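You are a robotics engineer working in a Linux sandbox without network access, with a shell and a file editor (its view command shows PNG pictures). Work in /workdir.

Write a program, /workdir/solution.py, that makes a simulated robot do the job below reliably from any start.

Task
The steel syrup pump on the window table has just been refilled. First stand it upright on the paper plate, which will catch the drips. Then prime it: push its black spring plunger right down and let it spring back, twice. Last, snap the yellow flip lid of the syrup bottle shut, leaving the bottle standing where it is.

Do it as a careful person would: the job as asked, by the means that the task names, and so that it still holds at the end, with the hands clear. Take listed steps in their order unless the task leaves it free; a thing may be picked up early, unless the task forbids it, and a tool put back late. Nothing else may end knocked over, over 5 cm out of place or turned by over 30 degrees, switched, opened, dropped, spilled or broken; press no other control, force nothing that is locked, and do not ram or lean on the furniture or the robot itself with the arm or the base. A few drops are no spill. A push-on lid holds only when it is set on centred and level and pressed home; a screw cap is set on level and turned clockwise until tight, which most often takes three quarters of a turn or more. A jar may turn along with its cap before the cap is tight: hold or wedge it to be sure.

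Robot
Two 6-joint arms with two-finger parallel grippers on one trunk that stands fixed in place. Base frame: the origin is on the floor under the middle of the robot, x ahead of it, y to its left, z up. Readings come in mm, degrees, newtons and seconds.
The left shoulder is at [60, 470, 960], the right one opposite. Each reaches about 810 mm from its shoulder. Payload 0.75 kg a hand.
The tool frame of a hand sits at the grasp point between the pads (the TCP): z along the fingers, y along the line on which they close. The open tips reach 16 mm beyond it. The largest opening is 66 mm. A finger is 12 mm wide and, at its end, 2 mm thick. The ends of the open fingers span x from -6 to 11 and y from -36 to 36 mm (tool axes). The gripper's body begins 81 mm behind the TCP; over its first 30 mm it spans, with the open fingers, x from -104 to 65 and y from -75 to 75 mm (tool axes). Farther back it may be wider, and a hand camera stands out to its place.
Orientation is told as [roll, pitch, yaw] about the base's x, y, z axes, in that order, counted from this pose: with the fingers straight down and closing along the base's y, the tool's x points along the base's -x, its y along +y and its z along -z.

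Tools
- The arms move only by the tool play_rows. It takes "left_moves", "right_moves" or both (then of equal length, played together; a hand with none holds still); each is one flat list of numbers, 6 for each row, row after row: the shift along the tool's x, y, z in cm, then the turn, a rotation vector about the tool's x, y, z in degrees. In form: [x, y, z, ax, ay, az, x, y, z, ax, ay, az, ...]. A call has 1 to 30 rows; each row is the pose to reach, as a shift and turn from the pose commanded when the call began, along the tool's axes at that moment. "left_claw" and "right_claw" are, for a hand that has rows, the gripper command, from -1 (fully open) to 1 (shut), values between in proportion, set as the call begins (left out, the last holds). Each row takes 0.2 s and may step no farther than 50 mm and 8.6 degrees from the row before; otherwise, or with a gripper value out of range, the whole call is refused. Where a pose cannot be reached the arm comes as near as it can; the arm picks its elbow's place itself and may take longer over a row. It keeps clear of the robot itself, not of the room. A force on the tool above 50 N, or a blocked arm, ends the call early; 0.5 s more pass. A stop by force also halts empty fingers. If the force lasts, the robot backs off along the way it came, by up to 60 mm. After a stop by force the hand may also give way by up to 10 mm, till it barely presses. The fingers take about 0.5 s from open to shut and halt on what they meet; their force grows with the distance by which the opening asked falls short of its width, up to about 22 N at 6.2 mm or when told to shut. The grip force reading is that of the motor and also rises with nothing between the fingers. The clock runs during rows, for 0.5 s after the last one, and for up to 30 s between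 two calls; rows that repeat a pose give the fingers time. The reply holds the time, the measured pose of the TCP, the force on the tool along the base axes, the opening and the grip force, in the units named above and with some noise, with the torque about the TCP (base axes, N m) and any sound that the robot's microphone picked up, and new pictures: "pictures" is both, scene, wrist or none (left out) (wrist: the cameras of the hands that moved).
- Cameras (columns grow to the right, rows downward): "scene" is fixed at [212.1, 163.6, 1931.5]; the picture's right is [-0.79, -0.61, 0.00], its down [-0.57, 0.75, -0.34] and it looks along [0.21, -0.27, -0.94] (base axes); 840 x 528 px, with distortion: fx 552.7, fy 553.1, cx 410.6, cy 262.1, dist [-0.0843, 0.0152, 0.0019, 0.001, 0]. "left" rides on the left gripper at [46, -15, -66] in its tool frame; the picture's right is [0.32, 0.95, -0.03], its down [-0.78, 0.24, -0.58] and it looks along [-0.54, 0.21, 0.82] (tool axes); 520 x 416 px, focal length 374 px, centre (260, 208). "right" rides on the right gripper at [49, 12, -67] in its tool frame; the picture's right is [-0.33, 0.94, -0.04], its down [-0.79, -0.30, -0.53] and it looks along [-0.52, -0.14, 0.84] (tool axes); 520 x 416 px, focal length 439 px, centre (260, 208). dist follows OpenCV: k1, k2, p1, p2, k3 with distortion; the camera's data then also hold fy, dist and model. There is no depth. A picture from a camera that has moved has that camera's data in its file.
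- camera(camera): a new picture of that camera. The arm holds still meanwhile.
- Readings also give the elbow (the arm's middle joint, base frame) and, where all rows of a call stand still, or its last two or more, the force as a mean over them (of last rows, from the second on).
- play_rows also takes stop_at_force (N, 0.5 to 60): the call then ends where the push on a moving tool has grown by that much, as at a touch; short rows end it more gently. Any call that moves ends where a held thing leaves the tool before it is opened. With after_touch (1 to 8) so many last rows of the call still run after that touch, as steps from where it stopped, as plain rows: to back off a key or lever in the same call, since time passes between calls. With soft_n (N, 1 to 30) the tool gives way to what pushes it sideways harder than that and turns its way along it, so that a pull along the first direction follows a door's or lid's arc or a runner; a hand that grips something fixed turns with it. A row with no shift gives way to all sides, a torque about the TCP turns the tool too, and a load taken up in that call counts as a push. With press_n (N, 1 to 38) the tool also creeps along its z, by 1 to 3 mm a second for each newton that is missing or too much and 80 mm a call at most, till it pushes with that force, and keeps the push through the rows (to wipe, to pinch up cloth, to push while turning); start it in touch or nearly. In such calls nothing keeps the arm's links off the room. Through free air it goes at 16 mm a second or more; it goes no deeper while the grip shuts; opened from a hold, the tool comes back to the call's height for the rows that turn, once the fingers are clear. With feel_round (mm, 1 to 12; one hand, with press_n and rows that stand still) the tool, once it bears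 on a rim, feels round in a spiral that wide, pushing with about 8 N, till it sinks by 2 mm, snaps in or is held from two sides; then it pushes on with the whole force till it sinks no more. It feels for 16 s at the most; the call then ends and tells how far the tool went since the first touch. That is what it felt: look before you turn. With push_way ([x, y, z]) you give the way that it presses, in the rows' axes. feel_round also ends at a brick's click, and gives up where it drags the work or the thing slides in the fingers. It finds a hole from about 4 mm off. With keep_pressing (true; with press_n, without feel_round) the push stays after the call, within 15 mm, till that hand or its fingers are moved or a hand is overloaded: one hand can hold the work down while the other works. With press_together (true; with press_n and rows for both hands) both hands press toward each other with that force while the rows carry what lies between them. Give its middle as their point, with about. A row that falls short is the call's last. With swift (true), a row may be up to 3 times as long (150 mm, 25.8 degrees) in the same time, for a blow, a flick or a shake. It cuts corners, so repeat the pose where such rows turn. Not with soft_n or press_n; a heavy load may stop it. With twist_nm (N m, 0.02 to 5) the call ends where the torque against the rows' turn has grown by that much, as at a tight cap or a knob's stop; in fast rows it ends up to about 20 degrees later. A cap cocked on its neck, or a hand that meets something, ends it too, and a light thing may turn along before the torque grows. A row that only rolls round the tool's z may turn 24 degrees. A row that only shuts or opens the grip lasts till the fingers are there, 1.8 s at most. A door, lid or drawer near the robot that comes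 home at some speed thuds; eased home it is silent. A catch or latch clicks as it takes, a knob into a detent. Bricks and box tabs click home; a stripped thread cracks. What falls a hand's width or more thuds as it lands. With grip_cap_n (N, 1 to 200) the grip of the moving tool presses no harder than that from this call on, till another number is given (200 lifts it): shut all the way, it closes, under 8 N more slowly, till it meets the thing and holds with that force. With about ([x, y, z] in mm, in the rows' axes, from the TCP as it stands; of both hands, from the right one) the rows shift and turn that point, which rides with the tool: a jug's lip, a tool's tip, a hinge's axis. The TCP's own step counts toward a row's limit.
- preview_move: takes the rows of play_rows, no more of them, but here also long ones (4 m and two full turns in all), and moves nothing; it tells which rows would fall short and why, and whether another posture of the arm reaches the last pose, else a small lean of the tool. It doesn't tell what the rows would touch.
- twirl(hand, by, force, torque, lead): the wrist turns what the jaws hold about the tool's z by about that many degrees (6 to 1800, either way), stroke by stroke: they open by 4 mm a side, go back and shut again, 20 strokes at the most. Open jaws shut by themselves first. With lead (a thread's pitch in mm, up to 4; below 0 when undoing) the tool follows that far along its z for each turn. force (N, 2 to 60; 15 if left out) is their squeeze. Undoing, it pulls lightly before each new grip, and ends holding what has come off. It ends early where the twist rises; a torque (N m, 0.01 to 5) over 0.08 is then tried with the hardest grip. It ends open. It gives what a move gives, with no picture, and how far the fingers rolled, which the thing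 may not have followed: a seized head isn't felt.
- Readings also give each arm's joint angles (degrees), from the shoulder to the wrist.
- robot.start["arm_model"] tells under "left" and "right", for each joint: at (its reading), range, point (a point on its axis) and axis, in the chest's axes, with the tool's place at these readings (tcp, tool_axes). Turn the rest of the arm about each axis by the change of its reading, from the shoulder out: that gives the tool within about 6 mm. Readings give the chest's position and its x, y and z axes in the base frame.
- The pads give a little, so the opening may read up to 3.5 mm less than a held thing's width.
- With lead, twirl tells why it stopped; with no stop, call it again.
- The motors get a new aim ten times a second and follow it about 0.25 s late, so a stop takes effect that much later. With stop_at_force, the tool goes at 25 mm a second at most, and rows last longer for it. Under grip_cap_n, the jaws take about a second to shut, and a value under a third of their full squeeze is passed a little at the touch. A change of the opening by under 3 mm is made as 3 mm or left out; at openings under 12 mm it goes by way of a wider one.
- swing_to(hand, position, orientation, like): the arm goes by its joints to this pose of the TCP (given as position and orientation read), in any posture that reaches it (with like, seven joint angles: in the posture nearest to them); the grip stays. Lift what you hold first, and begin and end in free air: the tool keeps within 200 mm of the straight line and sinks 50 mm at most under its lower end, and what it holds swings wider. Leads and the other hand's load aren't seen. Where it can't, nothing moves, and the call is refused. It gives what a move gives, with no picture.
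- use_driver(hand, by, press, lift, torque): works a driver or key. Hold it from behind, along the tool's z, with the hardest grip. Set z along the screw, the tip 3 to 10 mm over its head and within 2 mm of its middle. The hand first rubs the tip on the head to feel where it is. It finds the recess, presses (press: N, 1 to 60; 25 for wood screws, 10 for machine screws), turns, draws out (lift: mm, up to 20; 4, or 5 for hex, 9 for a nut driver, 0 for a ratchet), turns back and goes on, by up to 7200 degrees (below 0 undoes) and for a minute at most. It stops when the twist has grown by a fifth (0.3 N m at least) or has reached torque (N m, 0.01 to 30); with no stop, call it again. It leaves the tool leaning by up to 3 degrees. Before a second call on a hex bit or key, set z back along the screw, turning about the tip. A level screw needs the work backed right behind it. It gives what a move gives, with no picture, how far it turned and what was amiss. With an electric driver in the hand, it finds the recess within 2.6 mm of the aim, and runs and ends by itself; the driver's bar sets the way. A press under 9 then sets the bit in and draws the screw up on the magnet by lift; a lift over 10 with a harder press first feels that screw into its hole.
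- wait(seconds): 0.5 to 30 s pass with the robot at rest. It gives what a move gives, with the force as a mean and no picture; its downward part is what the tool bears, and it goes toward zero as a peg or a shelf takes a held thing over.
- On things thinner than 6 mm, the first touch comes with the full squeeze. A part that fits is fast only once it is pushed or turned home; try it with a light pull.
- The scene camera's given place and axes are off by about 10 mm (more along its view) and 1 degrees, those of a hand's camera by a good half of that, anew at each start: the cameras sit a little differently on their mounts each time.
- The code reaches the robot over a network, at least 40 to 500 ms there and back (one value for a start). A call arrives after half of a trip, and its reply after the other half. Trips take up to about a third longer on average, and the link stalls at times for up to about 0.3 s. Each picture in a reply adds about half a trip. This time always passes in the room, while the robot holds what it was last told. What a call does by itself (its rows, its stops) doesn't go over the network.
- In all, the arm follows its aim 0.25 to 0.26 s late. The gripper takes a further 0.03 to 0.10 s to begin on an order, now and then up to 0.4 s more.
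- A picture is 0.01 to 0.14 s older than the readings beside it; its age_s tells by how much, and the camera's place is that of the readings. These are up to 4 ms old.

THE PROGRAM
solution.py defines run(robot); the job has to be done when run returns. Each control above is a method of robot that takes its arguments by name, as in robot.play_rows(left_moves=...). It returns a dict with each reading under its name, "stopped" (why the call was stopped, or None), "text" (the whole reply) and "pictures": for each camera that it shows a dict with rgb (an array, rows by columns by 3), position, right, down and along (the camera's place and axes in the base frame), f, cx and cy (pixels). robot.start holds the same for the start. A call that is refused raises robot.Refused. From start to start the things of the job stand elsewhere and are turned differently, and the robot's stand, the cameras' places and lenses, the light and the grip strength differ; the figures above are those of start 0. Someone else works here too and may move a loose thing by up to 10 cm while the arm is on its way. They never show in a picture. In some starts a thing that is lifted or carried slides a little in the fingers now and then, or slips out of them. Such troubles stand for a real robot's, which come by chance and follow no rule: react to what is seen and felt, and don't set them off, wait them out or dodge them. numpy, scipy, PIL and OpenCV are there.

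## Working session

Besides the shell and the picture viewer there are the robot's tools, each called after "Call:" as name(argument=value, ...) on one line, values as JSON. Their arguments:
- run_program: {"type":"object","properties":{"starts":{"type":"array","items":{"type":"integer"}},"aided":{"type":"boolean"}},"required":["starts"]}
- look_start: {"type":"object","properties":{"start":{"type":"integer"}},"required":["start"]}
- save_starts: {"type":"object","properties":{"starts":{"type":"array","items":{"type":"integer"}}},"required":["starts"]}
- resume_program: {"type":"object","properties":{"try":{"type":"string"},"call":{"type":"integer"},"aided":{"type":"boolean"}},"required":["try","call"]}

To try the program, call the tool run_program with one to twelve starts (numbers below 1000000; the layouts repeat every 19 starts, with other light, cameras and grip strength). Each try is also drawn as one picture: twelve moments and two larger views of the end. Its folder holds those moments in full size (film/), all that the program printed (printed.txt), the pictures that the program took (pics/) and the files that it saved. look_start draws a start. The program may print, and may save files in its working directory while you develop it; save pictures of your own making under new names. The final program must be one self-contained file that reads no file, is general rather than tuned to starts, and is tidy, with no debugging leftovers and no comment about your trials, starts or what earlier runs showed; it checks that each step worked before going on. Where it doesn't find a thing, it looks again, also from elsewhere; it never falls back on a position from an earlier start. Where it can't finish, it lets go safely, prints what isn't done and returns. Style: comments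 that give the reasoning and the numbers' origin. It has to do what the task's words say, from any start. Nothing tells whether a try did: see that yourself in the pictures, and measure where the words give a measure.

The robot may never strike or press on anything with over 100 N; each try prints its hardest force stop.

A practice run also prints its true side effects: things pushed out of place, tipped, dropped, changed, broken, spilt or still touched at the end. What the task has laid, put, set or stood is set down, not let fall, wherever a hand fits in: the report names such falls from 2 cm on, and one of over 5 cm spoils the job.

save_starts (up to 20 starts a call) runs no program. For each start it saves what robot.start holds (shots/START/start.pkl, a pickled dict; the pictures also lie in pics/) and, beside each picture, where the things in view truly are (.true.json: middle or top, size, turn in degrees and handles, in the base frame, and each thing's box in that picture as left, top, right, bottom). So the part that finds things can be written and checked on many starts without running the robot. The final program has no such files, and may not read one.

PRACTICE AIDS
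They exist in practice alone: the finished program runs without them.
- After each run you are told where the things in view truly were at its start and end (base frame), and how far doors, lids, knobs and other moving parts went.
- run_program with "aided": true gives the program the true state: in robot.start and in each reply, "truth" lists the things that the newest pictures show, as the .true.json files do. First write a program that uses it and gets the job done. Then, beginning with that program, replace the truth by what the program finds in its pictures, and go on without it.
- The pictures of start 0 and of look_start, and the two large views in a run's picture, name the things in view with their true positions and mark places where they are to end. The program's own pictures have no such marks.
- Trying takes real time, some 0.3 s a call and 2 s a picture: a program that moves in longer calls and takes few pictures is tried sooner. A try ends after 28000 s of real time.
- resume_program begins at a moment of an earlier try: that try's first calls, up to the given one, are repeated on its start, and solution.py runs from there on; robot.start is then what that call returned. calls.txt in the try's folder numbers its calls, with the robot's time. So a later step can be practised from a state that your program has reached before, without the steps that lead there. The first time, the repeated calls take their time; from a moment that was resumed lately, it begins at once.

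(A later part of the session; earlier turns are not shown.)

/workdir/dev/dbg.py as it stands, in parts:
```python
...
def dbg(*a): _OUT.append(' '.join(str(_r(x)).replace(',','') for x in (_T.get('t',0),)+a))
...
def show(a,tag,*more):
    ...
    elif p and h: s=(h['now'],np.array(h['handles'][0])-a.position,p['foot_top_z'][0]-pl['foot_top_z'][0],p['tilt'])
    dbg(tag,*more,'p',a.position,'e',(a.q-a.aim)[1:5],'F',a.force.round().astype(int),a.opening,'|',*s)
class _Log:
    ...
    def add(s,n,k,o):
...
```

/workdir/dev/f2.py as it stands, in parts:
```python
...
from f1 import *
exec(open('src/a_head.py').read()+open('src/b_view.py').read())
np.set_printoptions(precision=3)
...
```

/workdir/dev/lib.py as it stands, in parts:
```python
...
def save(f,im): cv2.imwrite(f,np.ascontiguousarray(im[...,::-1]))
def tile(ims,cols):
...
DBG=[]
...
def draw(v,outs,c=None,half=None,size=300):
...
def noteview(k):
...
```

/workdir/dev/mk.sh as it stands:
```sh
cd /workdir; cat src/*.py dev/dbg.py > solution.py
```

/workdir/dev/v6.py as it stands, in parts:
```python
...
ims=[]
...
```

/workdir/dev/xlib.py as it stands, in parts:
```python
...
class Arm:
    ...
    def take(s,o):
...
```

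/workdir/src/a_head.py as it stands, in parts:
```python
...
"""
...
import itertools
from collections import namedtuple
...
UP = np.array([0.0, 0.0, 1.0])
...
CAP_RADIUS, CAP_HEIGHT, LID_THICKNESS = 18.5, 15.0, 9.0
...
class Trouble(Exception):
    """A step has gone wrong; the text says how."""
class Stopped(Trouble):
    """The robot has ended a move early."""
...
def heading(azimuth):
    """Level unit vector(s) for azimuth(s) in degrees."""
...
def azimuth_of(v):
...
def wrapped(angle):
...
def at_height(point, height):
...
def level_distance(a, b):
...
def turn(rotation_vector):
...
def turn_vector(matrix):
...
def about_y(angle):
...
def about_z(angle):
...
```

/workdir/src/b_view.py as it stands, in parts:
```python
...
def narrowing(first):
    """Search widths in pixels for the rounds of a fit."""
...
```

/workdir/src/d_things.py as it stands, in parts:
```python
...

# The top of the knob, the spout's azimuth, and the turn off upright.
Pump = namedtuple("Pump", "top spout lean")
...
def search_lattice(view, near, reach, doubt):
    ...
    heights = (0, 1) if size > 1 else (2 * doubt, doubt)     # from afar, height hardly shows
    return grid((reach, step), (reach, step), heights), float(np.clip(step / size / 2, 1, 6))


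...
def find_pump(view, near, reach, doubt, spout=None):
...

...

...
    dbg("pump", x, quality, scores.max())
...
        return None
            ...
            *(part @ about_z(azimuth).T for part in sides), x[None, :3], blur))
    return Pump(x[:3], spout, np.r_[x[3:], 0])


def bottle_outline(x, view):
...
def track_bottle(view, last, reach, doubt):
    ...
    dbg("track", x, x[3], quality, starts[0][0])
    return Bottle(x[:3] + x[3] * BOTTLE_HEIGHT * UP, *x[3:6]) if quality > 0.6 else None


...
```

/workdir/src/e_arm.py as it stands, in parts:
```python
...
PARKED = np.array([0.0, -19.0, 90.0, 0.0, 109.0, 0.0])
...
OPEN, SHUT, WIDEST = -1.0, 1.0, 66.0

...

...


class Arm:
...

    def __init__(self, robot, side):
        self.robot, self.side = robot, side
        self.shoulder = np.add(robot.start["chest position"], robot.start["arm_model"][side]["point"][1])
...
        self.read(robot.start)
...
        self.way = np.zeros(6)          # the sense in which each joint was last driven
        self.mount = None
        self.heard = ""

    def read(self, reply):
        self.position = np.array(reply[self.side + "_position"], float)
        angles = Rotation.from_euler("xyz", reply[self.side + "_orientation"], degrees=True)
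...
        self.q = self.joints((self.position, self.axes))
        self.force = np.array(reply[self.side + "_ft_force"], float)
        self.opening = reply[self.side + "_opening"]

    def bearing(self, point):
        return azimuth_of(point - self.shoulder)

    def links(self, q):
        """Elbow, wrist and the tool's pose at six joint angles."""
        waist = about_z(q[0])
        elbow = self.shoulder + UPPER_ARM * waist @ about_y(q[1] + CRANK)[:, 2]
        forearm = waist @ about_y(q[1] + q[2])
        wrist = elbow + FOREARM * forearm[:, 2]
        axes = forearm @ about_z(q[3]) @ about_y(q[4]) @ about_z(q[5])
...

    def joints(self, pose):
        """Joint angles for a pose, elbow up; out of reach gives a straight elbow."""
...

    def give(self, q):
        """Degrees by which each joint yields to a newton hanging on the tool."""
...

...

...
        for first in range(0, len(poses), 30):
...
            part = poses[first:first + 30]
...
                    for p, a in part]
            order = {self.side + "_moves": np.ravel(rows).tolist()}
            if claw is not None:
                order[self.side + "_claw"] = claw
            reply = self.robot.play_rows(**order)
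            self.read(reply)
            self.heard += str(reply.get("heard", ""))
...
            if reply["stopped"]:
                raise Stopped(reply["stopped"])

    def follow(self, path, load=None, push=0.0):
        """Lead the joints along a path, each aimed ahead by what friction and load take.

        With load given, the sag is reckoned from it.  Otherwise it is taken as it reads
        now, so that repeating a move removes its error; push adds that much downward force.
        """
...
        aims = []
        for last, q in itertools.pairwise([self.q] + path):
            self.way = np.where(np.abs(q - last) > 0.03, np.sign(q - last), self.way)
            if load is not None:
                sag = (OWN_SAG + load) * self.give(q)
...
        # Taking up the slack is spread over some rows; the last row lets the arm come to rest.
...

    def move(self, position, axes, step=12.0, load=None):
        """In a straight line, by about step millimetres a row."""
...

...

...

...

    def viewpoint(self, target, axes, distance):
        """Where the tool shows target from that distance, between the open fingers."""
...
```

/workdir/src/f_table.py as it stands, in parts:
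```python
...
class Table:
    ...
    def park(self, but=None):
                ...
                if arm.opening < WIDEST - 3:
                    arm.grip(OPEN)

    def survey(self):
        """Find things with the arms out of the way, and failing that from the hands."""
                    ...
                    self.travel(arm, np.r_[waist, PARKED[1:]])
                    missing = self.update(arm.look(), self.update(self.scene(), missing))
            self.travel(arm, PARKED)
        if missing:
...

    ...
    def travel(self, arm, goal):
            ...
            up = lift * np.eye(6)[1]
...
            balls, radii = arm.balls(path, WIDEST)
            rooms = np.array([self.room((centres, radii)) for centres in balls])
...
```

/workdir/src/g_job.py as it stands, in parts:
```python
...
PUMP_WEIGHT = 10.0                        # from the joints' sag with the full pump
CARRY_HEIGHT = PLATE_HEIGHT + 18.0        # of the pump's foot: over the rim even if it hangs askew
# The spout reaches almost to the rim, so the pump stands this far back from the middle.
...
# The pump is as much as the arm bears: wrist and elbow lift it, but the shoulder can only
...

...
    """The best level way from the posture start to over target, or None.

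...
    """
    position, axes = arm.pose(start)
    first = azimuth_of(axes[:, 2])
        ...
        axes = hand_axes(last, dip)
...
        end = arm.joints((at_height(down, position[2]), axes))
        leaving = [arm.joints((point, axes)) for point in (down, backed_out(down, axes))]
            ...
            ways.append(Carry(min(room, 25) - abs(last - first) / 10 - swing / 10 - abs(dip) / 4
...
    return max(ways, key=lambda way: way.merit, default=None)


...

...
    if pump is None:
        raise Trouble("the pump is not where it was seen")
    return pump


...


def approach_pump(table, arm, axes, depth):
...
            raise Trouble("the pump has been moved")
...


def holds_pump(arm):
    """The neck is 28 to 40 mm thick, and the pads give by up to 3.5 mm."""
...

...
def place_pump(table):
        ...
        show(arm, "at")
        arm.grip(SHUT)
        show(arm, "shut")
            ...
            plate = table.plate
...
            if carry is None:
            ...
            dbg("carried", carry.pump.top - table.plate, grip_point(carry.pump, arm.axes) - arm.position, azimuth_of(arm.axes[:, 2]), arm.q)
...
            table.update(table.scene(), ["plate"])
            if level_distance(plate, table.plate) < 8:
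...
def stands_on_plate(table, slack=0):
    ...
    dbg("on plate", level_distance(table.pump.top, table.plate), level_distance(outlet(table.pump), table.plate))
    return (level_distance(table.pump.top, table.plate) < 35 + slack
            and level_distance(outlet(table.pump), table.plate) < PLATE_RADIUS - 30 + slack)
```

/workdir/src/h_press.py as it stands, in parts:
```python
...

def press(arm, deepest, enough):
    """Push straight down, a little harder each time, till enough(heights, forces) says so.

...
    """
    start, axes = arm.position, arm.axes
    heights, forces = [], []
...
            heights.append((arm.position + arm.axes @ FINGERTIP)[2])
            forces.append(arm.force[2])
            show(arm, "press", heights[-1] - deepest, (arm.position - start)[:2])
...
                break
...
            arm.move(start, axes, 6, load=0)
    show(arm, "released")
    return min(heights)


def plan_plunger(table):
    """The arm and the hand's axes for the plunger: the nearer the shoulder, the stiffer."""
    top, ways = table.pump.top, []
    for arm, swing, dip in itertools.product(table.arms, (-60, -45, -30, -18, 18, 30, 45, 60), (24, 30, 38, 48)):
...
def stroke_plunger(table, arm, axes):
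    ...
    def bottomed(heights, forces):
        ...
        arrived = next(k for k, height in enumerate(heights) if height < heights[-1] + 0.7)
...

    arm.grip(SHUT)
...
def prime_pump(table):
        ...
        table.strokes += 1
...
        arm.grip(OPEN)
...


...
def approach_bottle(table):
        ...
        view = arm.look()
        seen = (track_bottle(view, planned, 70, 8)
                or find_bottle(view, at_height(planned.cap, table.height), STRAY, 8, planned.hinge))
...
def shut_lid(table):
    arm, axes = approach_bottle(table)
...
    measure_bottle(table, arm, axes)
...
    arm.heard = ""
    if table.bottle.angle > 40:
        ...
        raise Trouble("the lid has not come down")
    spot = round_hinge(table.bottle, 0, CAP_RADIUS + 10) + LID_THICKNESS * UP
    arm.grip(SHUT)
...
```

```bash
cd /workdir && python - <<'E'
p='src/e_arm.py'; s=open(p).read()
a=s.index('class Arm:'); b=s.index('    def give(')
s=s[:a]+'''def sweep(start, end, step):
    """Postures from start to end, so many that no joint moves the hand by much over step mm."""
    return ramp(start, end, int(np.linalg.norm((end - start) * LEVERS) / step) + 1)


class Arm:
    """One arm: its kinematics, its last readings and the posture it was last told."""

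    def __init__(self, robot, side):
        self.robot, self.side = robot, side
        self.shoulder = np.add(robot.start["chest position"], robot.start["arm_model"][side]["point"][1])
        self.skew = np.eye(3)           # the hand's true axes in the read ones, as far as known
        self.read(robot.start)
        self.aim = self.q
        self.way = np.zeros(6)          # the sense in which each joint was last driven
        self.mount = None
        self.heard = ""

    def read(self, reply):
        self.position = np.array(reply[self.side + "_position"], float)
        angles = Rotation.from_euler("xyz", reply[self.side + "_orientation"], degrees=True)
        self.axes = angles.as_matrix() @ np.diag([-1.0, 1.0, -1.0]) @ self.skew
        self.q = self.joints((self.position, self.axes))
        self.force = np.array(reply[self.side + "_ft_force"], float)
        self.opening = reply[self.side + "_opening"]

    def bearing(self, point):
        return azimuth_of(point - self.shoulder)

    def links(self, q):
        """Elbow, wrist and the tool's pose at six joint angles."""
        waist = about_z(q[0])
        elbow = self.shoulder + UPPER_ARM * waist @ about_y(q[1] + CRANK)[:, 2]
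        forearm = waist @ about_y(q[1] + q[2])
        wrist = elbow + FOREARM * forearm[:, 2]
        axes = forearm @ about_z(q[3]) @ about_y(q[4]) @ about_z(q[5])
        return elbow, wrist, (wrist + HAND * axes[:, 2], axes @ self.skew)

    def joints(self, pose):
        """Joint angles for a pose, elbow up; out of reach gives a straight elbow."""
        axes = pose[1] @ self.skew.T
        wrist = pose[0] - HAND * axes[:, 2] - self.shoulder
        cosine = (wrist @ wrist - UPPER_ARM ** 2 - FOREARM ** 2) / (2 * UPPER_ARM * FOREARM)
        bend = np.arccos(np.clip(cosine, -1, 1))
        lean = (np.arctan2(np.hypot(wrist[0], wrist[1]), wrist[2])
                - np.arctan2(FOREARM * np.sin(bend), UPPER_ARM + FOREARM * np.cos(bend)))
        waist, lean, bend = azimuth_of(wrist), np.degrees(lean), np.degrees(bend)
        m = (about_z(waist) @ about_y(lean + bend)).T @ axes
        return np.r_[waist, lean - CRANK, bend + CRANK, np.degrees(
            [np.arctan2(m[1, 2], m[0, 2]), np.arccos(np.clip(m[2, 2], -1, 1)), np.arctan2(m[2, 1], -m[2, 0])])]

    def pose(self, q):
        return self.links(q)[2]

    def tipped(self, q, azimuth, height):
        """The posture with q's first three joints whose hand is tipped to bring the tool to height."""
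        wrist, hand = self.links(q)[1], HAND * self.skew[2]
        dip = np.arcsin(np.clip((wrist[2] - height) / HAND, -1, 1)) + np.arctan2(hand[0], hand[2])
        axes = hand_axes(azimuth, np.degrees(dip))
        return self.joints((wrist + axes @ hand, axes))

'''+s[b:]
s=s.replace('''OPEN, SHUT, WIDEST''','''LEVERS = np.array([10, 10, 7, 4, 4, 4])       # about as many mm does the hand go per degree
OPEN, SHUT, WIDEST''')
a=s.index('    def play('); b=s.index('    def move(')
s=s[:a]+'''    def play(self, aims, claw=None):
        """Aim at postures, a row each.  A stop by the robot means that something is amiss."""
        poses = [self.pose(q) for q in [self.aim] + aims]
        poses = [pose for pair in itertools.pairwise(poses) for pose in between(*pair, 33)]
        for first in range(0, len(poses), 30):
            position, axes = self.pose(self.aim)
            part = poses[first:first + 30]
            rows = [(self.skew @ ((p - position) @ axes) / 10, self.skew @ turn_vector(axes.T @ a))
                    for p, a in part]
            order = {self.side + "_moves": np.ravel(rows).tolist()}
            if claw is not None:
                order[self.side + "_claw"] = claw
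            reply = self.robot.play_rows(**order)
            self.read(reply)
            self.heard += str(reply.get("heard", ""))
            self.aim = self.q if reply["stopped"] else self.joints(part[-1])
            if reply["stopped"]:
                raise Stopped(reply["stopped"])

    def follow(self, path, load=None, push=0.0):
        """Lead the joints along a path, each aimed ahead by what friction and load take.

        With load given, the sag is reckoned from it.  Otherwise it is taken as it reads
        now, so that repeating a move removes its error; push adds that much downward force.
        """
        sag = self.q + FRICTION * self.way - self.aim - push * self.give(self.q)
        aims = []
        for last, q in itertools.pairwise([self.q] + path):
            self.way = np.where(np.abs(q - last) > 0.03, np.sign(q - last), self.way)
            if load is not None:
                sag = (OWN_SAG + load) * self.give(q)
            aims.append(q + FRICTION * self.way - sag)
        # Taking up the slack is spread over some rows; the last row lets the arm come to rest.
        self.play(sweep(self.aim, aims[0], 10) + aims[1:] + aims[-1:])

'''+s[b:]
s=s.replace('''    def viewpoint(''','''    def straighten(self, spin, point):
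        """Take the hand to be turned by spin from how it seemed; corrects a point seen from it."""
        skew = turn_vector(self.skew @ turn(spin @ self.axes))
        self.skew = turn(skew / max(1, np.linalg.norm(skew) / 10))      # it is mostly under 6 degrees
        local = (point - self.position) @ self.axes
        self.axes = self.pose(self.q)[1]
        dbg("skew", self.side, spin, skew)
        return self.position + self.axes @ local

    def reconcile(self, before, there, here):
        """A thing seemed there with the tool at before, and here now: the hand must be askew."""
        step = self.position - before
        # A short step tells little, as the two measurements differ by a millimetre or two anyway.
        return self.straighten(np.degrees(np.cross(step, here - there)) / (step @ step + 30 ** 2), here)

    def viewpoint(''')
open(p,'w').write(s)

p='src/f_table.py'; s=open(p).read()
s=s.replace('''            path = []
            for start, end in itertools.pairwise([arm.q, arm.q - up, goal - up, goal]):
                # About as many millimetres does the hand go for a degree of each joint.
                path += ramp(start, end, int(np.linalg.norm((end - start) * [10, 10, 7, 4, 4, 4]) / 25) + 1)
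''','''            corners = [arm.q, arm.q - up, goal - up, goal]
            path = [q for pair in itertools.pairwise(corners) for q in sweep(*pair, 25)]
''')
open(p,'w').write(s)

p='src/g_job.py'; s=open(p).read()
s=s.replace("PLATE_HEIGHT + 14.0        # of the pump's foot: just over the rim","PLATE_HEIGHT + 18.0        # of the pump's foot: over the rim even if it hangs askew")
s=s.replace("SET_BACK = 14.0","SET_BACK = 23.0")
s=s.replace("def plan_carry(table, arm, start, spout, target):","def plan_carry(table, arm, start, spout, target, ahead=0.0):")
s=s.replace('''to over target, or None."""
    position''','''to over target, or None.

    The pump's foot hangs by ahead farther from the hand than its neck.
    """
    position''')
s=s.replace("down = grip_point(pump, axes)\n","down = grip_point(pump, axes) - ahead * heading(last)\n")
s=s.replace("- max(45 - end[2], 0), path, pump))","- max(45 - end[2], 0) - max(25 - end[4], 0) / 2, path, pump))")
a=s.index('def measure_pump'); b=s.index('def holds_pump')
s=s[:a]+'''def measure_pump(arm, last, reach):
    pump = find_pump(arm.look(), last.top, reach, reach / 5, last.spout)
    if pump is None:
        raise Trouble("the pump is not where it was seen")
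    return pump


def unmoved(pump, last):
    return level_distance(pump.top, last.top) < 10 and abs(wrapped(pump.spout - last.spout)) < 15


def approach_pump(table, arm, axes, depth):
    """Bring the hand close to a spot depth below the knob's top, measuring on the way."""
    planned, plate = table.pump, table.plate
    outlook = arm.joints((arm.viewpoint(planned.top - depth * UP, axes, FAR), axes))
    table.travel(arm, outlook)
    # The hand's camera alone could not tell the scene camera's error from someone's doing.
    if "pump" in table.update(table.scene()) or not unmoved(table.pump, planned):
        table.survey()                                  # the arm may only have been in the way
        if not unmoved(table.pump, planned):
            raise Trouble("the pump has been moved")
        table.travel(arm, outlook)
    if level_distance(table.plate, plate) > 10:
        raise Trouble("the plate has been moved")
    table.pump, table.plate = planned, plate            # as seen with nothing in the way
    far, before = measure_pump(arm, planned, 70), arm.position
    # The pump stands upright; if it seems to lean, that is the hand's error.
    far = far._replace(top=arm.straighten(-far.lean, far.top))
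    arm.move(arm.viewpoint(far.top - depth * UP, axes, NEAR), axes)
    table.align(arm.reconcile(before, far.top, measure_pump(arm, far, 25).top) - planned.top)


'''+s[b:]
s=s.replace("carry = plan_carry(table, arm, arm.q, table.pump.spout, plate)","carry = plan_carry(table, arm, arm.q, table.pump.spout, plate, np.interp(arm.opening, (27, 31), (-9, 12)))")
s=s.replace("        arm.look()\n        arm.grip(SHUT)","        arm.grip(SHUT)")
s=s.replace('''            table.update(table.scene(), ["plate"])''','''            dbg("hanging", arm.look() and 0)
            table.update(table.scene(), ["plate"])''')
s=s.replace("table.plate) < 28 + slack","table.plate) < 35 + slack").replace("PLATE_RADIUS - 15 + slack","PLATE_RADIUS - 30 + slack")
open(p,'w').write(s)

p='src/d_things.py'; s=open(p).read()
s=s.replace("step / size / 2, 1, 5)","step / size / 2, 1, 6)")
s=s.replace('''    x, quality = max((fit_outline([view], pump_outline, np.r_[near + shift, 0, 0], [30, 30, doubt, 3, 3],
                                  np.r_[near + shift * [1, 1, 0], 0, 0], narrowing(3 * blur))
                      for shift in best_places(shifts, scores, 10)), key=lambda fit: fit[1])
''','''
    def fit(start):
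        return fit_outline([view], pump_outline, start, [30, 30, doubt, 4, 4],
                           np.r_[start[:2], near[2], 0, 0], narrowing(3 * blur))

    fits = [fit(np.r_[near + shift, 0, 0]) for shift in best_places(shifts, scores, 6, 6)]
    x, quality = max(fits + [fit(x) for x, _ in fits], key=lambda result: result[1])
''')
s=s.replace("if quality < 0.5 or quality + scores.max() < 1:","if quality < 0.57:")
s=s.replace("np.hypot(x[3], x[4]))","np.r_[x[3:], 0])").replace("and degrees off upright.","and the turn off upright.")
open(p,'w').write(s)

p='src/h_press.py'; s=open(p).read()
a=s.index('HARDEST ='); b=s.index('def plan_plunger')
s=s[:a]+'''

def press(arm, deepest, enough):
    """Push straight down, a little harder each time, till enough(heights, forces) says so.

    The soft joints would let the tip wander and tip the thing over, so it is steered back
    over its spot when it strays.  Returns the fingertip's least height, and lets go.
    """
    start, axes = arm.position, arm.axes
    heights, forces = [], []
    with contextlib.suppress(Stopped):              # the robot's own limit is 50 N
        for _ in range(22):
            heights.append((arm.position + arm.axes @ FINGERTIP)[2])
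            forces.append(arm.force[2])
            show(arm, "press", heights[-1] - deepest, (arm.position - start)[:2])
            if enough(heights, forces) or heights[-1] < deepest:
                break
            spot = start if level_distance(arm.position, start) > 1.2 else arm.position
            arm.follow([arm.joints((at_height(spot, arm.position[2] - 2), axes))], push=2)
    for _ in range(2):
        with contextlib.suppress(Stopped):          # the limit may also be met in turning back
            arm.move(start, axes, 6, load=0)
    show(arm, "released")
    return min(heights)


'''+s[b:]
s=s.replace('''        return heights[-1] < bottom + 4 and len(heights) - arrived > 2 and forces[-1] > forces[arrived] + 5
''','''        idle_steps = len(heights) - 1 - arrived
        return heights[-1] < bottom + 4 and idle_steps >= (1 if forces[-1] > 40 else 2) and forces[-1] > forces[arrived] + 4
''')
s=s.replace('''        if not stands_on_plate(table, 8):
            raise Trouble("the spout is no longer over the plate")
''','')
s=s.replace('''        arm.grip(OPEN)
        table.pump = measure_pump(table, arm, axes, 15, NEAR, 20)
''','''        arm.move(arm.viewpoint(table.pump.top - 15 * UP, axes, NEAR), axes)
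        arm.grip(OPEN)
        table.pump = measure_pump(arm, table.pump, 15)
''')
s=s.replace('''    arm, axes = approach_bottle(table)
    measure_bottle(table, arm, axes)
''','''    arm, axes = approach_bottle(table)
    far, before = table.bottle, arm.position
    measure_bottle(table, arm, axes)
    table.bottle = table.bottle._replace(cap=arm.reconcile(before, far.cap, table.bottle.cap))
''')
s=s.replace("round_hinge(table.bottle, 0, CAP_RADIUS + 5)","round_hinge(table.bottle, 0, CAP_RADIUS + 10)")
open(p,'w').write(s)
p='src/a_head.py'; s=open(p).read()
s=s.replace("import itertools","import contextlib\nimport itertools")
open(p,'w').write(s)
p='dev/dbg.py'; s=open(p).read()
s=s.replace("a.q-a.joints(a.aim)","a.q-a.aim")
open(p,'w').write(s)
E
sh dev/mk.sh; sed -i 's/ or q<.62 or q+s<1.08/ or q<.66/; s/np.abs(e).max()>13/np.abs(e).max()>(22 if dist>180 else 12)/' dev/v7.py; python dev/v7.py 015 017 018; grep -B4 'track' runs/018_start5/dbg.txt | grep -E 'bottle \[|track' | head -4
```

```text
/018_start6 72.7 104 [-1.14  4.63 -1.18] [1.49 3.19] 0.64 0.30 True
/018_start6 128.5 105 [-1.56  4.7  -1.07] [1.59 3.08] 0.65 0.30 True
/018_start9 106.8 108 [ -8.91  -8.42 -14.6 ] [ 5.06 -5.05] 0.62 0.42 True
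/018_start9 136.5 104 [ -9.8   -8.91 -13.47] [ 4.6 -5.2] 0.58 0.35 True
/018_start9 198.7 105 [ -9.27  -8.95 -14.18] [ 5.07 -5.1 ] 0.62 0.42 True
73 [[0.58 0.69 0.78 0.84]
 [0.29 0.38 0.51 0.63]]
212.8 bottle [350.4 38.8 778.4 1.0 -2.4 112.4 0.3 0.1] 0.88 2.32
220.0 track [347.1 62.6 774.0 1.0 2.7 -13.9 0.4 -0.5] 0.97 0.63 0.38
222.9 track [344.9 60.5 774.3 1.0 19.3 88.4 -0.4 -0.1] 0.98 0.59 0.31
229.8 bottle [348.2 40.7 778.4 1.0 -4.4 115.1 0.2 -0.0] 0.85 2.34
```

```bash
cd /workdir && cat > dev/v8.py <<'E'
exec(open('/workdir/dev/lib.py').read())
L=pickle.load(open('runs/018_start5/log.pkl','rb'))
k=[k for n,k,o in L if n=='note' and k['tag']=='hand' and k['t']==220.0][0]; v=noteview(k); ims=[]
for size in(.94,.97,1.,1.03):
    DBG.clear(); track_bottle(v,Bottle(np.array([350.4,38.8,778.4+162*size]),size,-2.4,112),70,8); print(DBG[-1]); P,_,s=bottle_outline(DBG[-1][1],v); ims.append(draw(v,[P[s]],np.array([345.,40,930]),70,300))
save('pics/v8.png',tile(ims,4))
E
python dev/v8.py; python dev/v6.py runs/017_start? runs/018_start? | cut -c4-
```

```text
('track', array([342.8 ,  54.92, 773.94,   0.89,   1.21, 116.31,   0.99,  -0.12]), np.float64(0.8930234034001708), np.float64(0.8860071203210852), np.float64(0.4413693299967526))
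('track', array([342.69,  54.53, 771.98,   0.9 ,  -0.76, 115.87,   0.88,  -0.32]), np.float64(0.902345510640268), np.float64(0.8846566336495536), np.float64(0.41222524956650886))
('track', array([346.32,  63.01, 774.23,   0.96,  11.31, 104.07,  -0.44,   0.06]), np.float64(0.958959219600447), np.float64(0.7006675457132274), np.float64(0.38496251170139495))
('track', array([347.28,  62.79, 772.95,   0.98,  -0.27,  -5.81,   0.34,  -0.38]), np.float64(0.9776126729786224), np.float64(0.6512696681878506), np.float64(0.33459020184346505))
_start1 152.0 err [-5.99  2.31  6.72] size 1.00/1.02 hinge 2 angle 145/149 q 0.86 s 0.53 [0.74 0.73] 0.3
_start1 154.9 err [-4.04  1.03  4.48] size 0.99/1.02 hinge 0 angle 151/149 q 0.87 s 0.48 [ 0.08 -0.49] 0.3
_start1 180.6 err [-3.57  1.62  3.84] size 0.99/1.02 hinge 0 angle 24/25 q 0.89 s 0.45 [-0.61  1.29] 0.3
_start1 197.8 err [-3.3   1.17  4.87] size 1.00/1.02 hinge 1 angle -6/-0 q 0.68 s 0.39 [-0.12  1.04] 0.3
_start8 154.4 err [-7.52  7.42  9.28] size 1.01/1.07 hinge -3 angle 133/134 q 0.94 s 0.56 [0.6  0.25] 0.3
_start8 157.2 err [-5.87  2.28  7.23] size 1.01/1.07 hinge -3 angle 137/134 q 0.92 s 0.53 [ 0.88 -0.63] 0.3
_start8 182.6 err [-5.07  2.72  7.66] size 1.01/1.07 hinge -3 angle 18/18 q 0.93 s 0.55 [-0.47  1.01] 0.3
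_start8 199.3 err [-4.33  2.49  9.53] size 1.01/1.07 hinge -2 angle -6/-0 q 0.74 s 0.47 [0.27 1.02] 0.2
_start2 145.9 err [-8.82 -4.21  3.69] size 0.99/0.99 hinge 2 angle 122/120 q 0.89 s 0.50 [-0.16  0.46] 0.3
_start2 148.7 err [-5.03 -3.53  2.65] size 0.99/0.99 hinge 2 angle 122/120 q 0.90 s 0.49 [-0.5   0.96] 0.2
_start2 172.1 err [-4.4  -3.4   1.88] size 0.99/0.99 hinge 4 angle 24/24 q 0.83 s 0.49 [-0.04  0.96] 0.3
_start2 192.2 err [-4.28 -3.63  2.94] size 0.99/0.99 hinge 4 angle -3/-0 q 0.58 s 0.45 [-0.35  0.78] 0.3
_start3 145.8 err [ 8.02 -4.01 18.62] size 1.05/1.07 hinge 3 angle 138/133 q 0.87 s 0.55 [-0.13  0.01] 0.3
_start3 148.5 err [ 8.57 -0.1  14.77] size 1.03/1.07 hinge 4 angle 138/133 q 0.87 s 0.53 [0.77 0.23] 0.2
_start3 172.2 err [ 9.26  1.75 15.52] size 1.04/1.07 hinge 8 angle 30/32 q 0.83 s 0.53 [-0.7  0.5] 0.3
_start3 188.4 err [ 9.77  1.26 16.52] size 1.04/1.07 hinge 6 angle -5/-0 q 0.71 s 0.47 [-0.84  0.6 ] 0.3
_start4 178.2 err [7.65 4.33 6.68] size 1.00/1.07 hinge -1 angle 136/138 q 0.90 s 0.55 [ 0.07 -0.78] 0.3
_start4 181.4 err [4.07 3.8  4.44] size 1.00/1.07 hinge -1 angle 136/138 q 0.82 s 0.43 [ 0.8 -1.6] 0.3
_start4 209.8 err [3.04 3.22 4.08] size 0.99/1.07 hinge -0 angle 40/38 q 0.85 s 0.53 [-0.71 -0.37] 0.3
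_start4 238.2 err [3.89 3.99 6.69] size 1.00/1.07 hinge 1 angle -7/-0 q 0.71 s 0.42 [ 0.06 -0.37] 0.3
_start5 220.0 err [ -3.18  11.08 -11.3 ] size 0.93/0.96 hinge -4 angle 116/120 q 0.90 s 0.42 [ 0.96 -0.47] 0.3
_start5 222.9 err [ -9.04   4.32 -13.21] size 0.93/0.96 hinge -5 angle 117/120 q 0.85 s 0.46 [ 1.59 -0.57] 0.3
_start5 236.9 err [ -3.72  10.17 -13.83] size 0.92/0.96 hinge -4 angle 117/120 q 0.89 s 0.56 [ 1.21 -0.32] 0.2
_start5 240.1 err [ -9.77   2.61 -13.19] size 0.93/0.96 hinge -5 angle 117/120 q 0.83 s 0.43 [ 1.54 -0.49] 0.3
_start5 264.5 err [ -9.76   2.91 -10.67] size 0.93/0.96 hinge -7 angle 33/35 q 0.90 s 0.49 [-0.25 -0.64] 0.3
_start5 280.6 err [-9.25  3.28 -9.  ] size 0.94/0.96 hinge -1 angle -8/-0 q 0.72 s 0.39 [ 1.32 -0.86] 0.2
_start7 202.8 err [-6.21  0.21 -3.19] size 0.97/0.97 hinge -4 angle 127/131 q 0.91 s 0.54 [ 0.39 -0.28] 0.3
_start7 205.8 err [-5.15 -3.86 -1.84] size 0.97/0.97 hinge -5 angle 128/131 q 0.89 s 0.51 [-0.41 -0.34] 0.3
_start7 231.3 err [-4.32 -3.02 -0.53] size 0.97/0.97 hinge -4 angle 17/20 q 0.86 s 0.50 [-0.82  0.27] 0.3
_start7 250.9 err [-4.24 -3.29  1.11] size 0.98/0.97 hinge -4 angle -8/-0 q 0.72 s 0.43 [ 0.17 -0.07] 0.3
```

View /workdir/pics/v6.png

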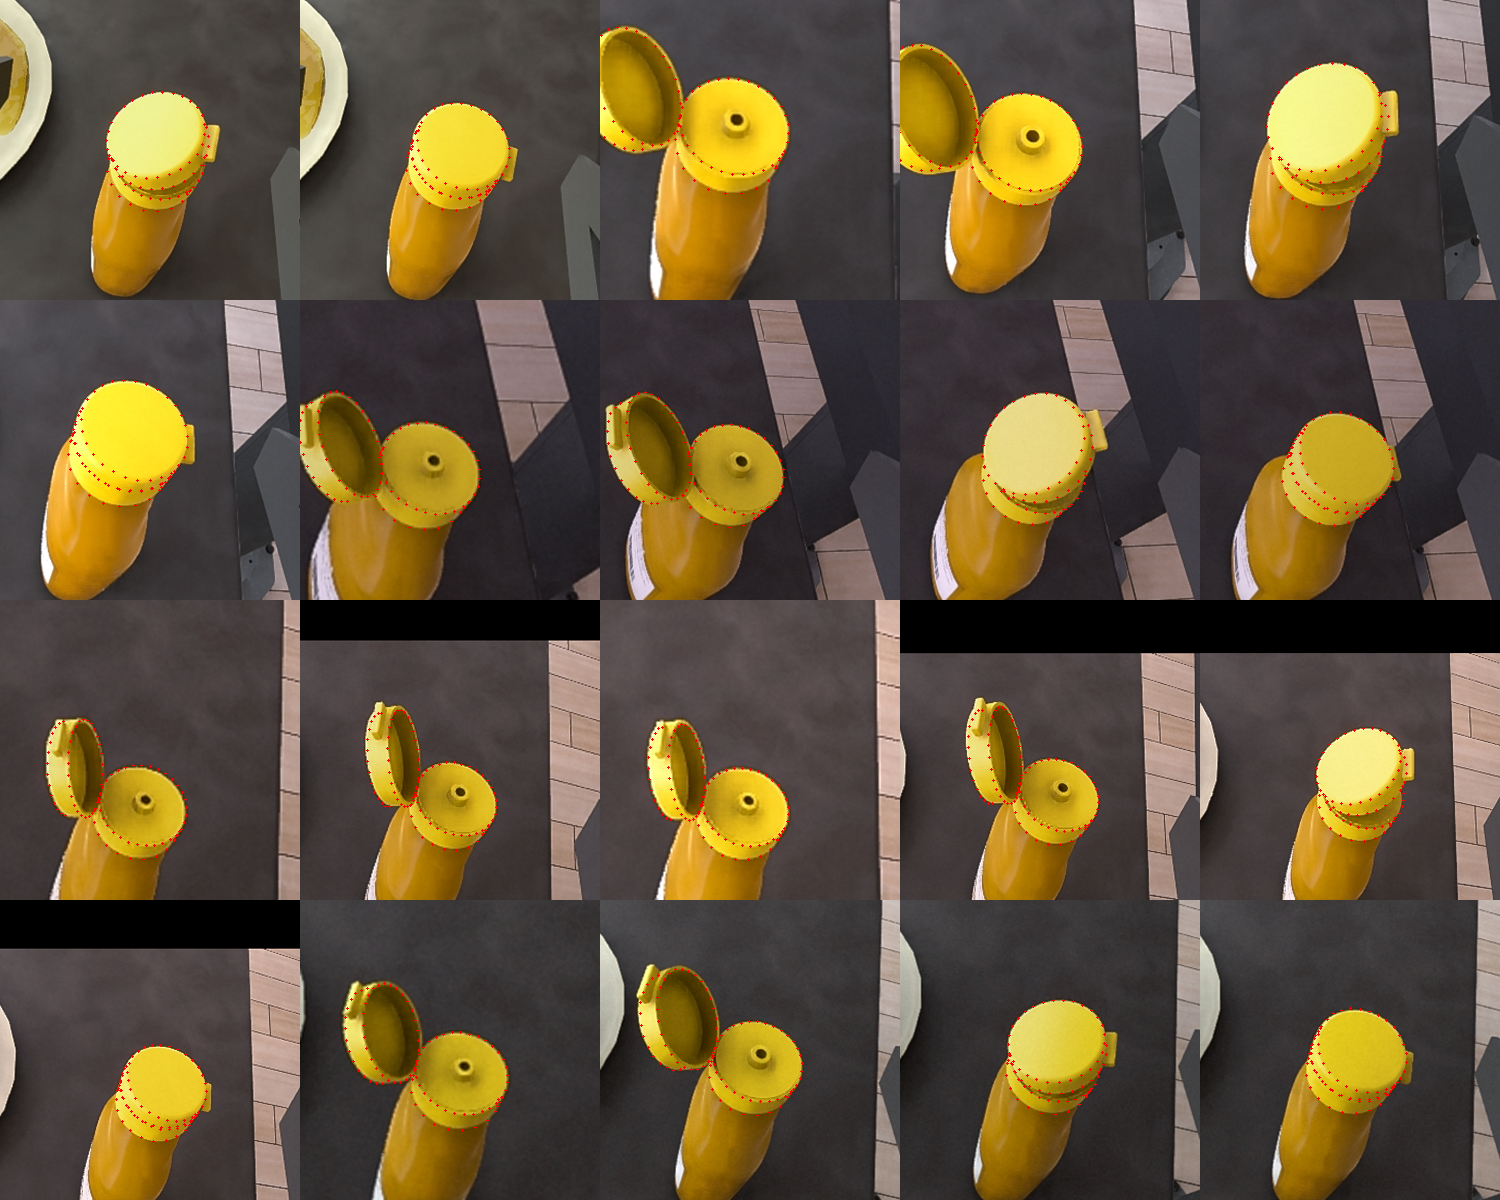

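```bash
cd /workdir && python - <<'E'
p='src/h_press.py'; s=open(p).read()
s=s.replace("track_bottle(view, planned, 70, 8)","track_bottle(view, planned, 70, 16)")
open(p,'w').write(s)
p='src/d_things.py'; s=open(p).read()
s=s.replace("*x[3:6]) if quality > 0.6 else None","*x[3:6]) if quality > (0.5 if x[5] < 15 else 0.7) else None")
open(p,'w').write(s)
E
sh dev/mk.sh; python dev/p1.py | cut -d'|' -f1 | cut -c1-110 | head -19
```

```text
0 20 r [23. 12.  8.] [ 12.  17. 121. 129.  47.  32.] [ 38.  34.  92. 156.  40.  19.] 23 6 
1 14 l [-23.  12.   8.] [ -41.   47.   66. -105.   32.  -65.] [-12.  48.  65. -94.  85. -67.] 16 -107 
2 11 l [-23.  12.   8.] [ -40.   43.   73. -110.   33.  -59.] [ -9.  45.  70. -97.  80. -64.] 17 -149 
3 30 r [23. 12.  8.] [ 28.  27. 105. 125.  41.  39.] [ 47.  52.  56. 142.  25.  36.] 23 27 
4 19 r [-33.  12.   8.] [  51.   30.   98. -109.   49.  -49.] [  56.   57.   46. -129.   24.  -49.] 19 -35 
5 20 r [23. 12.  8.] [ 13.  19. 119. 128.  46.  33.] [ 40.  34.  92. 156.  40.  19.] 23 5 
6 20 r [23. 12.  8.] [ 17.  18. 120. 129.  46.  32.] [ 35.  38.  84. 150.  38.  25.] 23 65 
7 10 r [-23.  12.   6.] [  36.   16.  123. -129.   48.  -31.] [  46.   37.   86. -148.   40.  -26.] 6 -71 
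8 21 r [23. 12.  8.] [ 26.  33.  94. 121.  38.  45.] [ 43.  57.  46. 131.  23.  47.] 22 79 
9 25 r [23. 12.  8.] [ 25.  23. 112. 127.  44.  36.] [ 45.  50.  60. 146.  26.  31.] 23 -12 
10 11 r [23. 12.  8.] [-79.  18. 119. 129.  46.  33.] [-55.  19. 119. 152.  54.  18.] 22 39 
11 10 r [23. 12.  6.] [ 12.  17. 122. 129.  47.  32.] [ 35.  38.  85. 148.  39.  27.] 23 152 
12 18 r [23. 12.  8.] [ -8.  13. 128. 129.  49.  29.] [ 17.  26. 106. 153.  48.  20.] 23 67 
13 20 r [23. 12.  8.] [ -1.  23. 112. 127.  44.  36.] [ 23.  36.  87. 154.  39.  21.] 23 -1 
14 25 r [23. 12.  8.] [ 30.  28. 102. 125.  41.  40.] [ 45.  55.  52. 136.  25.  42.] 23 72 
15 20 r [23. 12.  8.] [ 21.  20. 117. 128.  45.  33.] [ 42.  42.  76. 152.  34.  25.] 23 10 
16 15 r [23. 12.  8.] [ 19.  17. 121. 129.  47.  32.] [ 39.  43.  75. 145.  35.  30.] 23 113 
17 4 r [60. 12.  8.] [ 9. 34. 90. 85. 76. 57.] [ 36.  45.  70. 143.  33.  33.] 20 143 
18 11 r [23. 12.  0.] [  5.  13. 128. 129.  49.  30.] [ 33.  34.  92. 157.  40.  18.] 23 -73 
```

Call:
run_program(starts=[9], aided=true)

```text
start 9: the program ran to its end; ended at 251 s after 111 calls; force stops 0; side effects: none; picture: runs/019_start9/film.png
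truly, at the start (base frame, mm): maple syrup pump middle [509.0, -142.0, 871.0], turned 78.0 degrees; paper plate middle [574.0, 82.0, 781.0], turned -102.0 degrees; maple syrup pump head middle [531.0, -147.0, 994.0], slid to -0.0 (shut 0.0, open 13.0); cane syrup bottle flip lid middle [403.0, 176.0, 952.0], turned to 123.1 degrees (shut 0.0, open 150.0); cane syrup bottle middle [370.0, 179.0, 854.0], turned -95.0 degrees
truly, at the end (base frame, mm): maple syrup pump middle [550.0, 92.0, 878.0], turned 78.0 degrees; paper plate middle [574.0, 82.0, 781.0], turned -102.0 degrees; maple syrup pump head middle [571.0, 87.0, 1001.0], slid to -0.0 (shut 0.0, open 13.0); cane syrup bottle flip lid middle [371.0, 178.0, 941.0], turned to 0.0 degrees (shut 0.0, open 150.0); cane syrup bottle middle [371.0, 178.0, 854.0], turned -98.0 degrees
truly, parts that move: maple syrup pump head slides from 0 (shut) to 13 (open) mm: -0 at the start, -0 to 13 on the way, -0 at the end; cane syrup bottle flip lid turns from 0 (shut) to 150 (open) degrees: 123.1 at the start, 0 to 123.2 on the way, 0 at the end
```

Call:
run_program(starts=[3,4,5,6,7,10,11,12,13,14], aided=true)

```text
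start 3: the program ran to its end; ended at 209 s after 112 calls; force stops 0; side effects: none; picture: runs/020_start3/film.png
truly, at the start (base frame, mm): maple syrup pump middle [514.0, -103.0, 868.0], turned 116.0 degrees; paper plate middle [550.0, 126.0, 778.0], turned -19.0 degrees; maple syrup pump head middle [534.0, -93.0, 992.0], slid to -0.0 (shut 0.0, open 13.0); cane syrup bottle flip lid middle [393.0, 205.0, 954.0], turned to 133.4 degrees (shut 0.0, open 150.0); cane syrup bottle middle [357.0, 205.0, 854.0], turned -90.0 degrees
truly, at the end (base frame, mm): maple syrup pump middle [533.0, 105.0, 875.0], turned 117.0 degrees; paper plate middle [550.0, 124.0, 778.0], turned -19.0 degrees; maple syrup pump head middle [553.0, 116.0, 999.0], slid to -0.0 (shut 0.0, open 13.0); cane syrup bottle flip lid middle [357.0, 205.0, 946.0], turned to 0.0 degrees (shut 0.0, open 150.0); cane syrup bottle middle [357.0, 205.0, 854.0], turned -90.0 degrees
truly, parts that move: maple syrup pump head slides from 0 (shut) to 13 (open) mm: -0 at the start, -0 to 13 on the way, -0 at the end; cane syrup bottle flip lid turns from 0 (shut) to 150 (open) degrees: 133.4 at the start, 0 to 133.4 on the way, 0 at the end

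start 4: the program ran to its end; ended at 255 s after 128 calls; force stops 0; side effects: none; picture: runs/020_start4/film.png
truly, at the start (base frame, mm): maple syrup pump middle [527.0, -116.0, 871.0], turned 22.0 degrees; paper plate middle [558.0, 114.0, 781.0], turned 175.0 degrees; maple syrup pump head middle [536.0, -137.0, 995.0], slid to -0.0 (shut 0.0, open 13.0); cane syrup bottle flip lid middle [402.0, 197.0, 957.0], turned to 137.9 degrees (shut 0.0, open 150.0); cane syrup bottle middle [365.0, 198.0, 858.0], turned -91.0 degrees
truly, at the end (base frame, mm): maple syrup pump middle [529.0, 114.0, 879.0], turned 82.0 degrees; paper plate middle [558.0, 113.0, 781.0], turned 175.0 degrees; maple syrup pump head middle [550.0, 111.0, 1002.0], slid to -0.0 (shut 0.0, open 13.0); cane syrup bottle flip lid middle [365.0, 197.0, 950.0], turned to -0.0 degrees (shut 0.0, open 150.0); cane syrup bottle middle [365.0, 197.0, 858.0], turned -91.0 degrees
truly, parts that move: maple syrup pump head slides from 0 (shut) to 13 (open) mm: -0 at the start, -0 to 13 on the way, -0 at the end; cane syrup bottle flip lid turns from 0 (shut) to 150 (open) degrees: 137.9 at the start, -0 to 137.9 on the way, -0 at the end

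start 5: the program ran to its end; ended at 337 s after 169 calls; force stops 0; side effects: plate was pushed out of place; picture: runs/020_start5/film.png
truly, at the start (base frame, mm): maple syrup pump middle [533.0, -243.0, 867.0], turned 89.0 degrees; paper plate middle [549.0, -13.0, 777.0], turned -71.0 degrees; maple syrup pump head middle [555.0, -244.0, 991.0], slid to -0.0 (shut 0.0, open 13.0); cane syrup bottle flip lid middle [375.0, 42.0, 939.0], turned to 120.0 degrees (shut 0.0, open 150.0); cane syrup bottle middle [345.0, 40.0, 845.0], turned -86.0 degrees
truly, at the end (base frame, mm): maple syrup pump middle [515.0, 46.0, 874.0], turned 110.0 degrees; paper plate middle [540.0, 51.0, 777.0], turned -77.0 degrees; maple syrup pump head middle [536.0, 54.0, 998.0], slid to -0.0 (shut 0.0, open 13.0); cane syrup bottle flip lid middle [345.0, 40.0, 928.0], turned to -0.0 degrees (shut 0.0, open 150.0)
truly, parts that move: maple syrup pump head slides from 0 (shut) to 13 (open) mm: -0 at the start, -0 to 13 on the way, -0 at the end; cane syrup bottle flip lid turns from 0 (shut) to 150 (open) degrees: 120 at the start, -0 to 120.1 on the way, -0 at the end

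start 6: the program ran to its end; ended at 402 s after 167 calls; force stops 0; side effects: none; picture: runs/020_start6/film.png
truly, at the start (base frame, mm): maple syrup pump middle [513.0, -212.0, 875.0], turned 154.0 degrees; paper plate middle [585.0, -10.0, 785.0], turned 96.0 degrees; maple syrup pump head middle [522.0, -192.0, 998.0], slid to -0.0 (shut 0.0, open 13.0); cane syrup bottle flip lid middle [426.0, 99.0, 952.0], turned to 130.6 degrees (shut 0.0, open 150.0); cane syrup bottle middle [393.0, 101.0, 857.0], turned -95.0 degrees
truly, at the end (base frame, mm): maple syrup pump middle [583.0, -25.0, 882.0], turned 163.0 degrees; paper plate middle [585.0, -9.0, 785.0], turned 96.0 degrees; maple syrup pump head middle [590.0, -4.0, 1006.0], slid to -0.0 (shut 0.0, open 13.0); cane syrup bottle flip lid middle [392.0, 101.0, 943.0], turned to 0.0 degrees (shut 0.0, open 150.0)
truly, parts that move: maple syrup pump head slides from 0 (shut) to 13 (open) mm: -0 at the start, -0 to 13 on the way, -0 at the end; cane syrup bottle flip lid turns from 0 (shut) to 150 (open) degrees: 130.6 at the start, 0 to 130.7 on the way, 0 at the end

start 7: the program ran to its end; ended at 294 s after 145 calls; force stops 0; side effects: none; picture: runs/020_start7/film.png
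truly, at the start (base frame, mm): maple syrup pump middle [525.0, -275.0, 864.0], turned -8.0 degrees; paper plate middle [573.0, -57.0, 774.0], turned 176.0 degrees; maple syrup pump head middle [522.0, -296.0, 987.0], slid to -0.0 (shut 0.0, open 13.0); cane syrup bottle flip lid middle [404.0, 20.0, 934.0], turned to 130.7 degrees (shut 0.0, open 150.0); cane syrup bottle middle [371.0, 21.0, 842.0], turned -91.0 degrees
truly, at the end (base frame, mm): maple syrup pump middle [566.0, -37.0, 871.0], turned 17.0 degrees; paper plate middle [574.0, -56.0, 774.0], turned 176.0 degrees; maple syrup pump head middle [573.0, -58.0, 994.0], slid to -0.0 (shut 0.0, open 13.0); cane syrup bottle flip lid middle [371.0, 21.0, 925.0], turned to -0.0 degrees (shut 0.0, open 150.0)
truly, parts that move: maple syrup pump head slides from 0 (shut) to 13 (open) mm: -0 at the start, -0 to 13 on the way, -0 at the end; cane syrup bottle flip lid turns from 0 (shut) to 150 (open) degrees: 130.7 at the start, 0 to 130.8 on the way, -0 at the end

start 10: the program ran to its end; ended at 301 s after 152 calls; force stops 0; side effects: none; picture: runs/020_start10/film.png
truly, at the start (base frame, mm): maple syrup pump middle [269.0, -948.0, 863.0], turned 118.0 degrees; paper plate middle [449.0, -851.0, 773.0], turned -136.0 degrees; maple syrup pump head middle [289.0, -938.0, 987.0], slid to -0.0 (shut 0.0, open 13.0); cane syrup bottle flip lid middle [410.0, -657.0, 950.0], turned to 109.6 degrees (shut 0.0, open 150.0)
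truly, at the end (base frame, mm): maple syrup pump middle [431.0, -869.0, 870.0], turned 126.0 degrees; paper plate middle [449.0, -851.0, 773.0], turned -136.0 degrees; maple syrup pump head middle [448.0, -856.0, 994.0], slid to -0.0 (shut 0.0, open 13.0); cane syrup bottle flip lid middle [392.0, -634.0, 936.0], turned to -0.0 degrees (shut 0.0, open 150.0); cane syrup bottle middle [392.0, -635.0, 847.0], turned -141.0 degrees
truly, parts that move: maple syrup pump head slides from 0 (shut) to 13 (open) mm: -0 at the start, -0 to 13 on the way, -0 at the end; cane syrup bottle flip lid turns from 0 (shut) to 150 (open) degrees: 109.6 at the start, -0 to 109.6 on the way, -0 at the end
Trying to snap the bottle's lid shut: the lid has not clicked.

start 11: the program ran to its end; ended at 281 s after 123 calls; force stops 0; side effects: none; picture: runs/020_start11/film.png
truly, at the start (base frame, mm): maple syrup pump middle [524.0, -259.0, 879.0], turned -125.0 degrees; paper plate middle [553.0, -24.0, 789.0], turned -169.0 degrees; maple syrup pump head middle [506.0, -246.0, 1002.0], slid to -0.0 (shut 0.0, open 13.0); cane syrup bottle flip lid middle [398.0, 54.0, 976.0], turned to 115.6 degrees (shut 0.0, open 150.0); cane syrup bottle middle [365.0, 56.0, 868.0], turned -93.0 degrees
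truly, at the end (base frame, mm): maple syrup pump middle [568.0, -21.0, 886.0], turned -120.0 degrees; paper plate middle [554.0, -23.0, 789.0], turned -169.0 degrees; maple syrup pump head middle [549.0, -10.0, 1009.0], slid to -0.0 (shut 0.0, open 13.0); cane syrup bottle flip lid middle [365.0, 56.0, 962.0], turned to -0.0 degrees (shut 0.0, open 150.0)
truly, parts that move: maple syrup pump head slides from 0 (shut) to 13 (open) mm: -0 at the start, -0 to 13 on the way, -0 at the end; cane syrup bottle flip lid turns from 0 (shut) to 150 (open) degrees: 115.6 at the start, -0 to 115.6 on the way, -0 at the end
Trying to snap the bottle's lid shut: the bottle is not where it was seen.

start 12: the program ran to its end; ended at 246 s after 107 calls; force stops 0; side effects: none; picture: runs/020_start12/film.png
truly, at the start (base frame, mm): maple syrup pump middle [539.0, -416.0, 863.0], turned 150.0 degrees; paper plate middle [618.0, -212.0, 773.0], turned -34.0 degrees; maple syrup pump head middle [550.0, -397.0, 986.0], slid to -0.0 (shut 0.0, open 13.0); cane syrup bottle flip lid middle [461.0, -104.0, 941.0], turned to 139.8 degrees (shut 0.0, open 150.0); cane syrup bottle middle [425.0, -100.0, 846.0], turned -96.0 degrees
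truly, at the end (base frame, mm): maple syrup pump middle [612.0, -224.0, 870.0], turned 157.0 degrees; paper plate middle [619.0, -211.0, 773.0], turned -34.0 degrees; maple syrup pump head middle [621.0, -204.0, 993.0], slid to -0.0 (shut 0.0, open 13.0); cane syrup bottle flip lid middle [426.0, -99.0, 935.0], turned to -0.0 degrees (shut 0.0, open 150.0)
truly, parts that move: maple syrup pump head slides from 0 (shut) to 13 (open) mm: -0 at the start, -0 to 13 on the way, -0 at the end; cane syrup bottle flip lid turns from 0 (shut) to 150 (open) degrees: 139.8 at the start, -0 to 139.8 on the way, -0 at the end

start 13: the program ran to its end; ended at 228 s after 121 calls; force stops 0; side effects: none; picture: runs/020_start13/film.png
truly, at the start (base frame, mm): maple syrup pump middle [605.0, -370.0, 860.0], turned 83.0 degrees; paper plate middle [672.0, -159.0, 770.0], turned -78.0 degrees; maple syrup pump head middle [627.0, -373.0, 984.0], slid to -0.0 (shut 0.0, open 13.0); cane syrup bottle flip lid middle [520.0, -66.0, 956.0], turned to 116.8 degrees (shut 0.0, open 150.0); cane syrup bottle middle [487.0, -62.0, 849.0], turned -96.0 degrees
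truly, at the end (base frame, mm): maple syrup pump middle [656.0, -146.0, 868.0], turned 93.0 degrees; paper plate middle [672.0, -159.0, 770.0], turned -78.0 degrees; maple syrup pump head middle [678.0, -145.0, 991.0], slid to -0.0 (shut 0.0, open 13.0); cane syrup bottle flip lid middle [487.0, -62.0, 942.0], turned to -0.0 degrees (shut 0.0, open 150.0)
truly, parts that move: maple syrup pump head slides from 0 (shut) to 13 (open) mm: -0 at the start, -0 to 13 on the way, -0 at the end; cane syrup bottle flip lid turns from 0 (shut) to 150 (open) degrees: 116.8 at the start, -0 to 116.8 on the way, -0 at the end

start 14: the program ran to its end; ended at 245 s after 126 calls; force stops 0; side effects: none; picture: runs/020_start14/film.png
truly, at the start (base frame, mm): maple syrup pump middle [514.0, -89.0, 876.0], turned 163.0 degrees; paper plate middle [562.0, 125.0, 786.0], turned -130.0 degrees; maple syrup pump head middle [521.0, -68.0, 1000.0], slid to -0.0 (shut 0.0, open 13.0); cane syrup bottle flip lid middle [392.0, 220.0, 945.0], turned to 143.1 degrees (shut 0.0, open 150.0); cane syrup bottle middle [357.0, 222.0, 856.0], turned -93.0 degrees
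truly, at the end (base frame, mm): maple syrup pump middle [551.0, 112.0, 883.0], turned 161.0 degrees; paper plate middle [562.0, 126.0, 786.0], turned -130.0 degrees; maple syrup pump head middle [558.0, 133.0, 1007.0], slid to -0.0 (shut 0.0, open 13.0); cane syrup bottle flip lid middle [356.0, 222.0, 940.0], turned to -0.0 degrees (shut 0.0, open 150.0); cane syrup bottle middle [357.0, 222.0, 856.0], turned -93.0 degrees
truly, parts that move: maple syrup pump head slides from 0 (shut) to 13 (open) mm: -0 at the start, -0 to 13 on the way, -0 at the end; cane syrup bottle flip lid turns from 0 (shut) to 150 (open) degrees: 143.1 at the start, -0 to 143.1 on the way, -0 at the end
```

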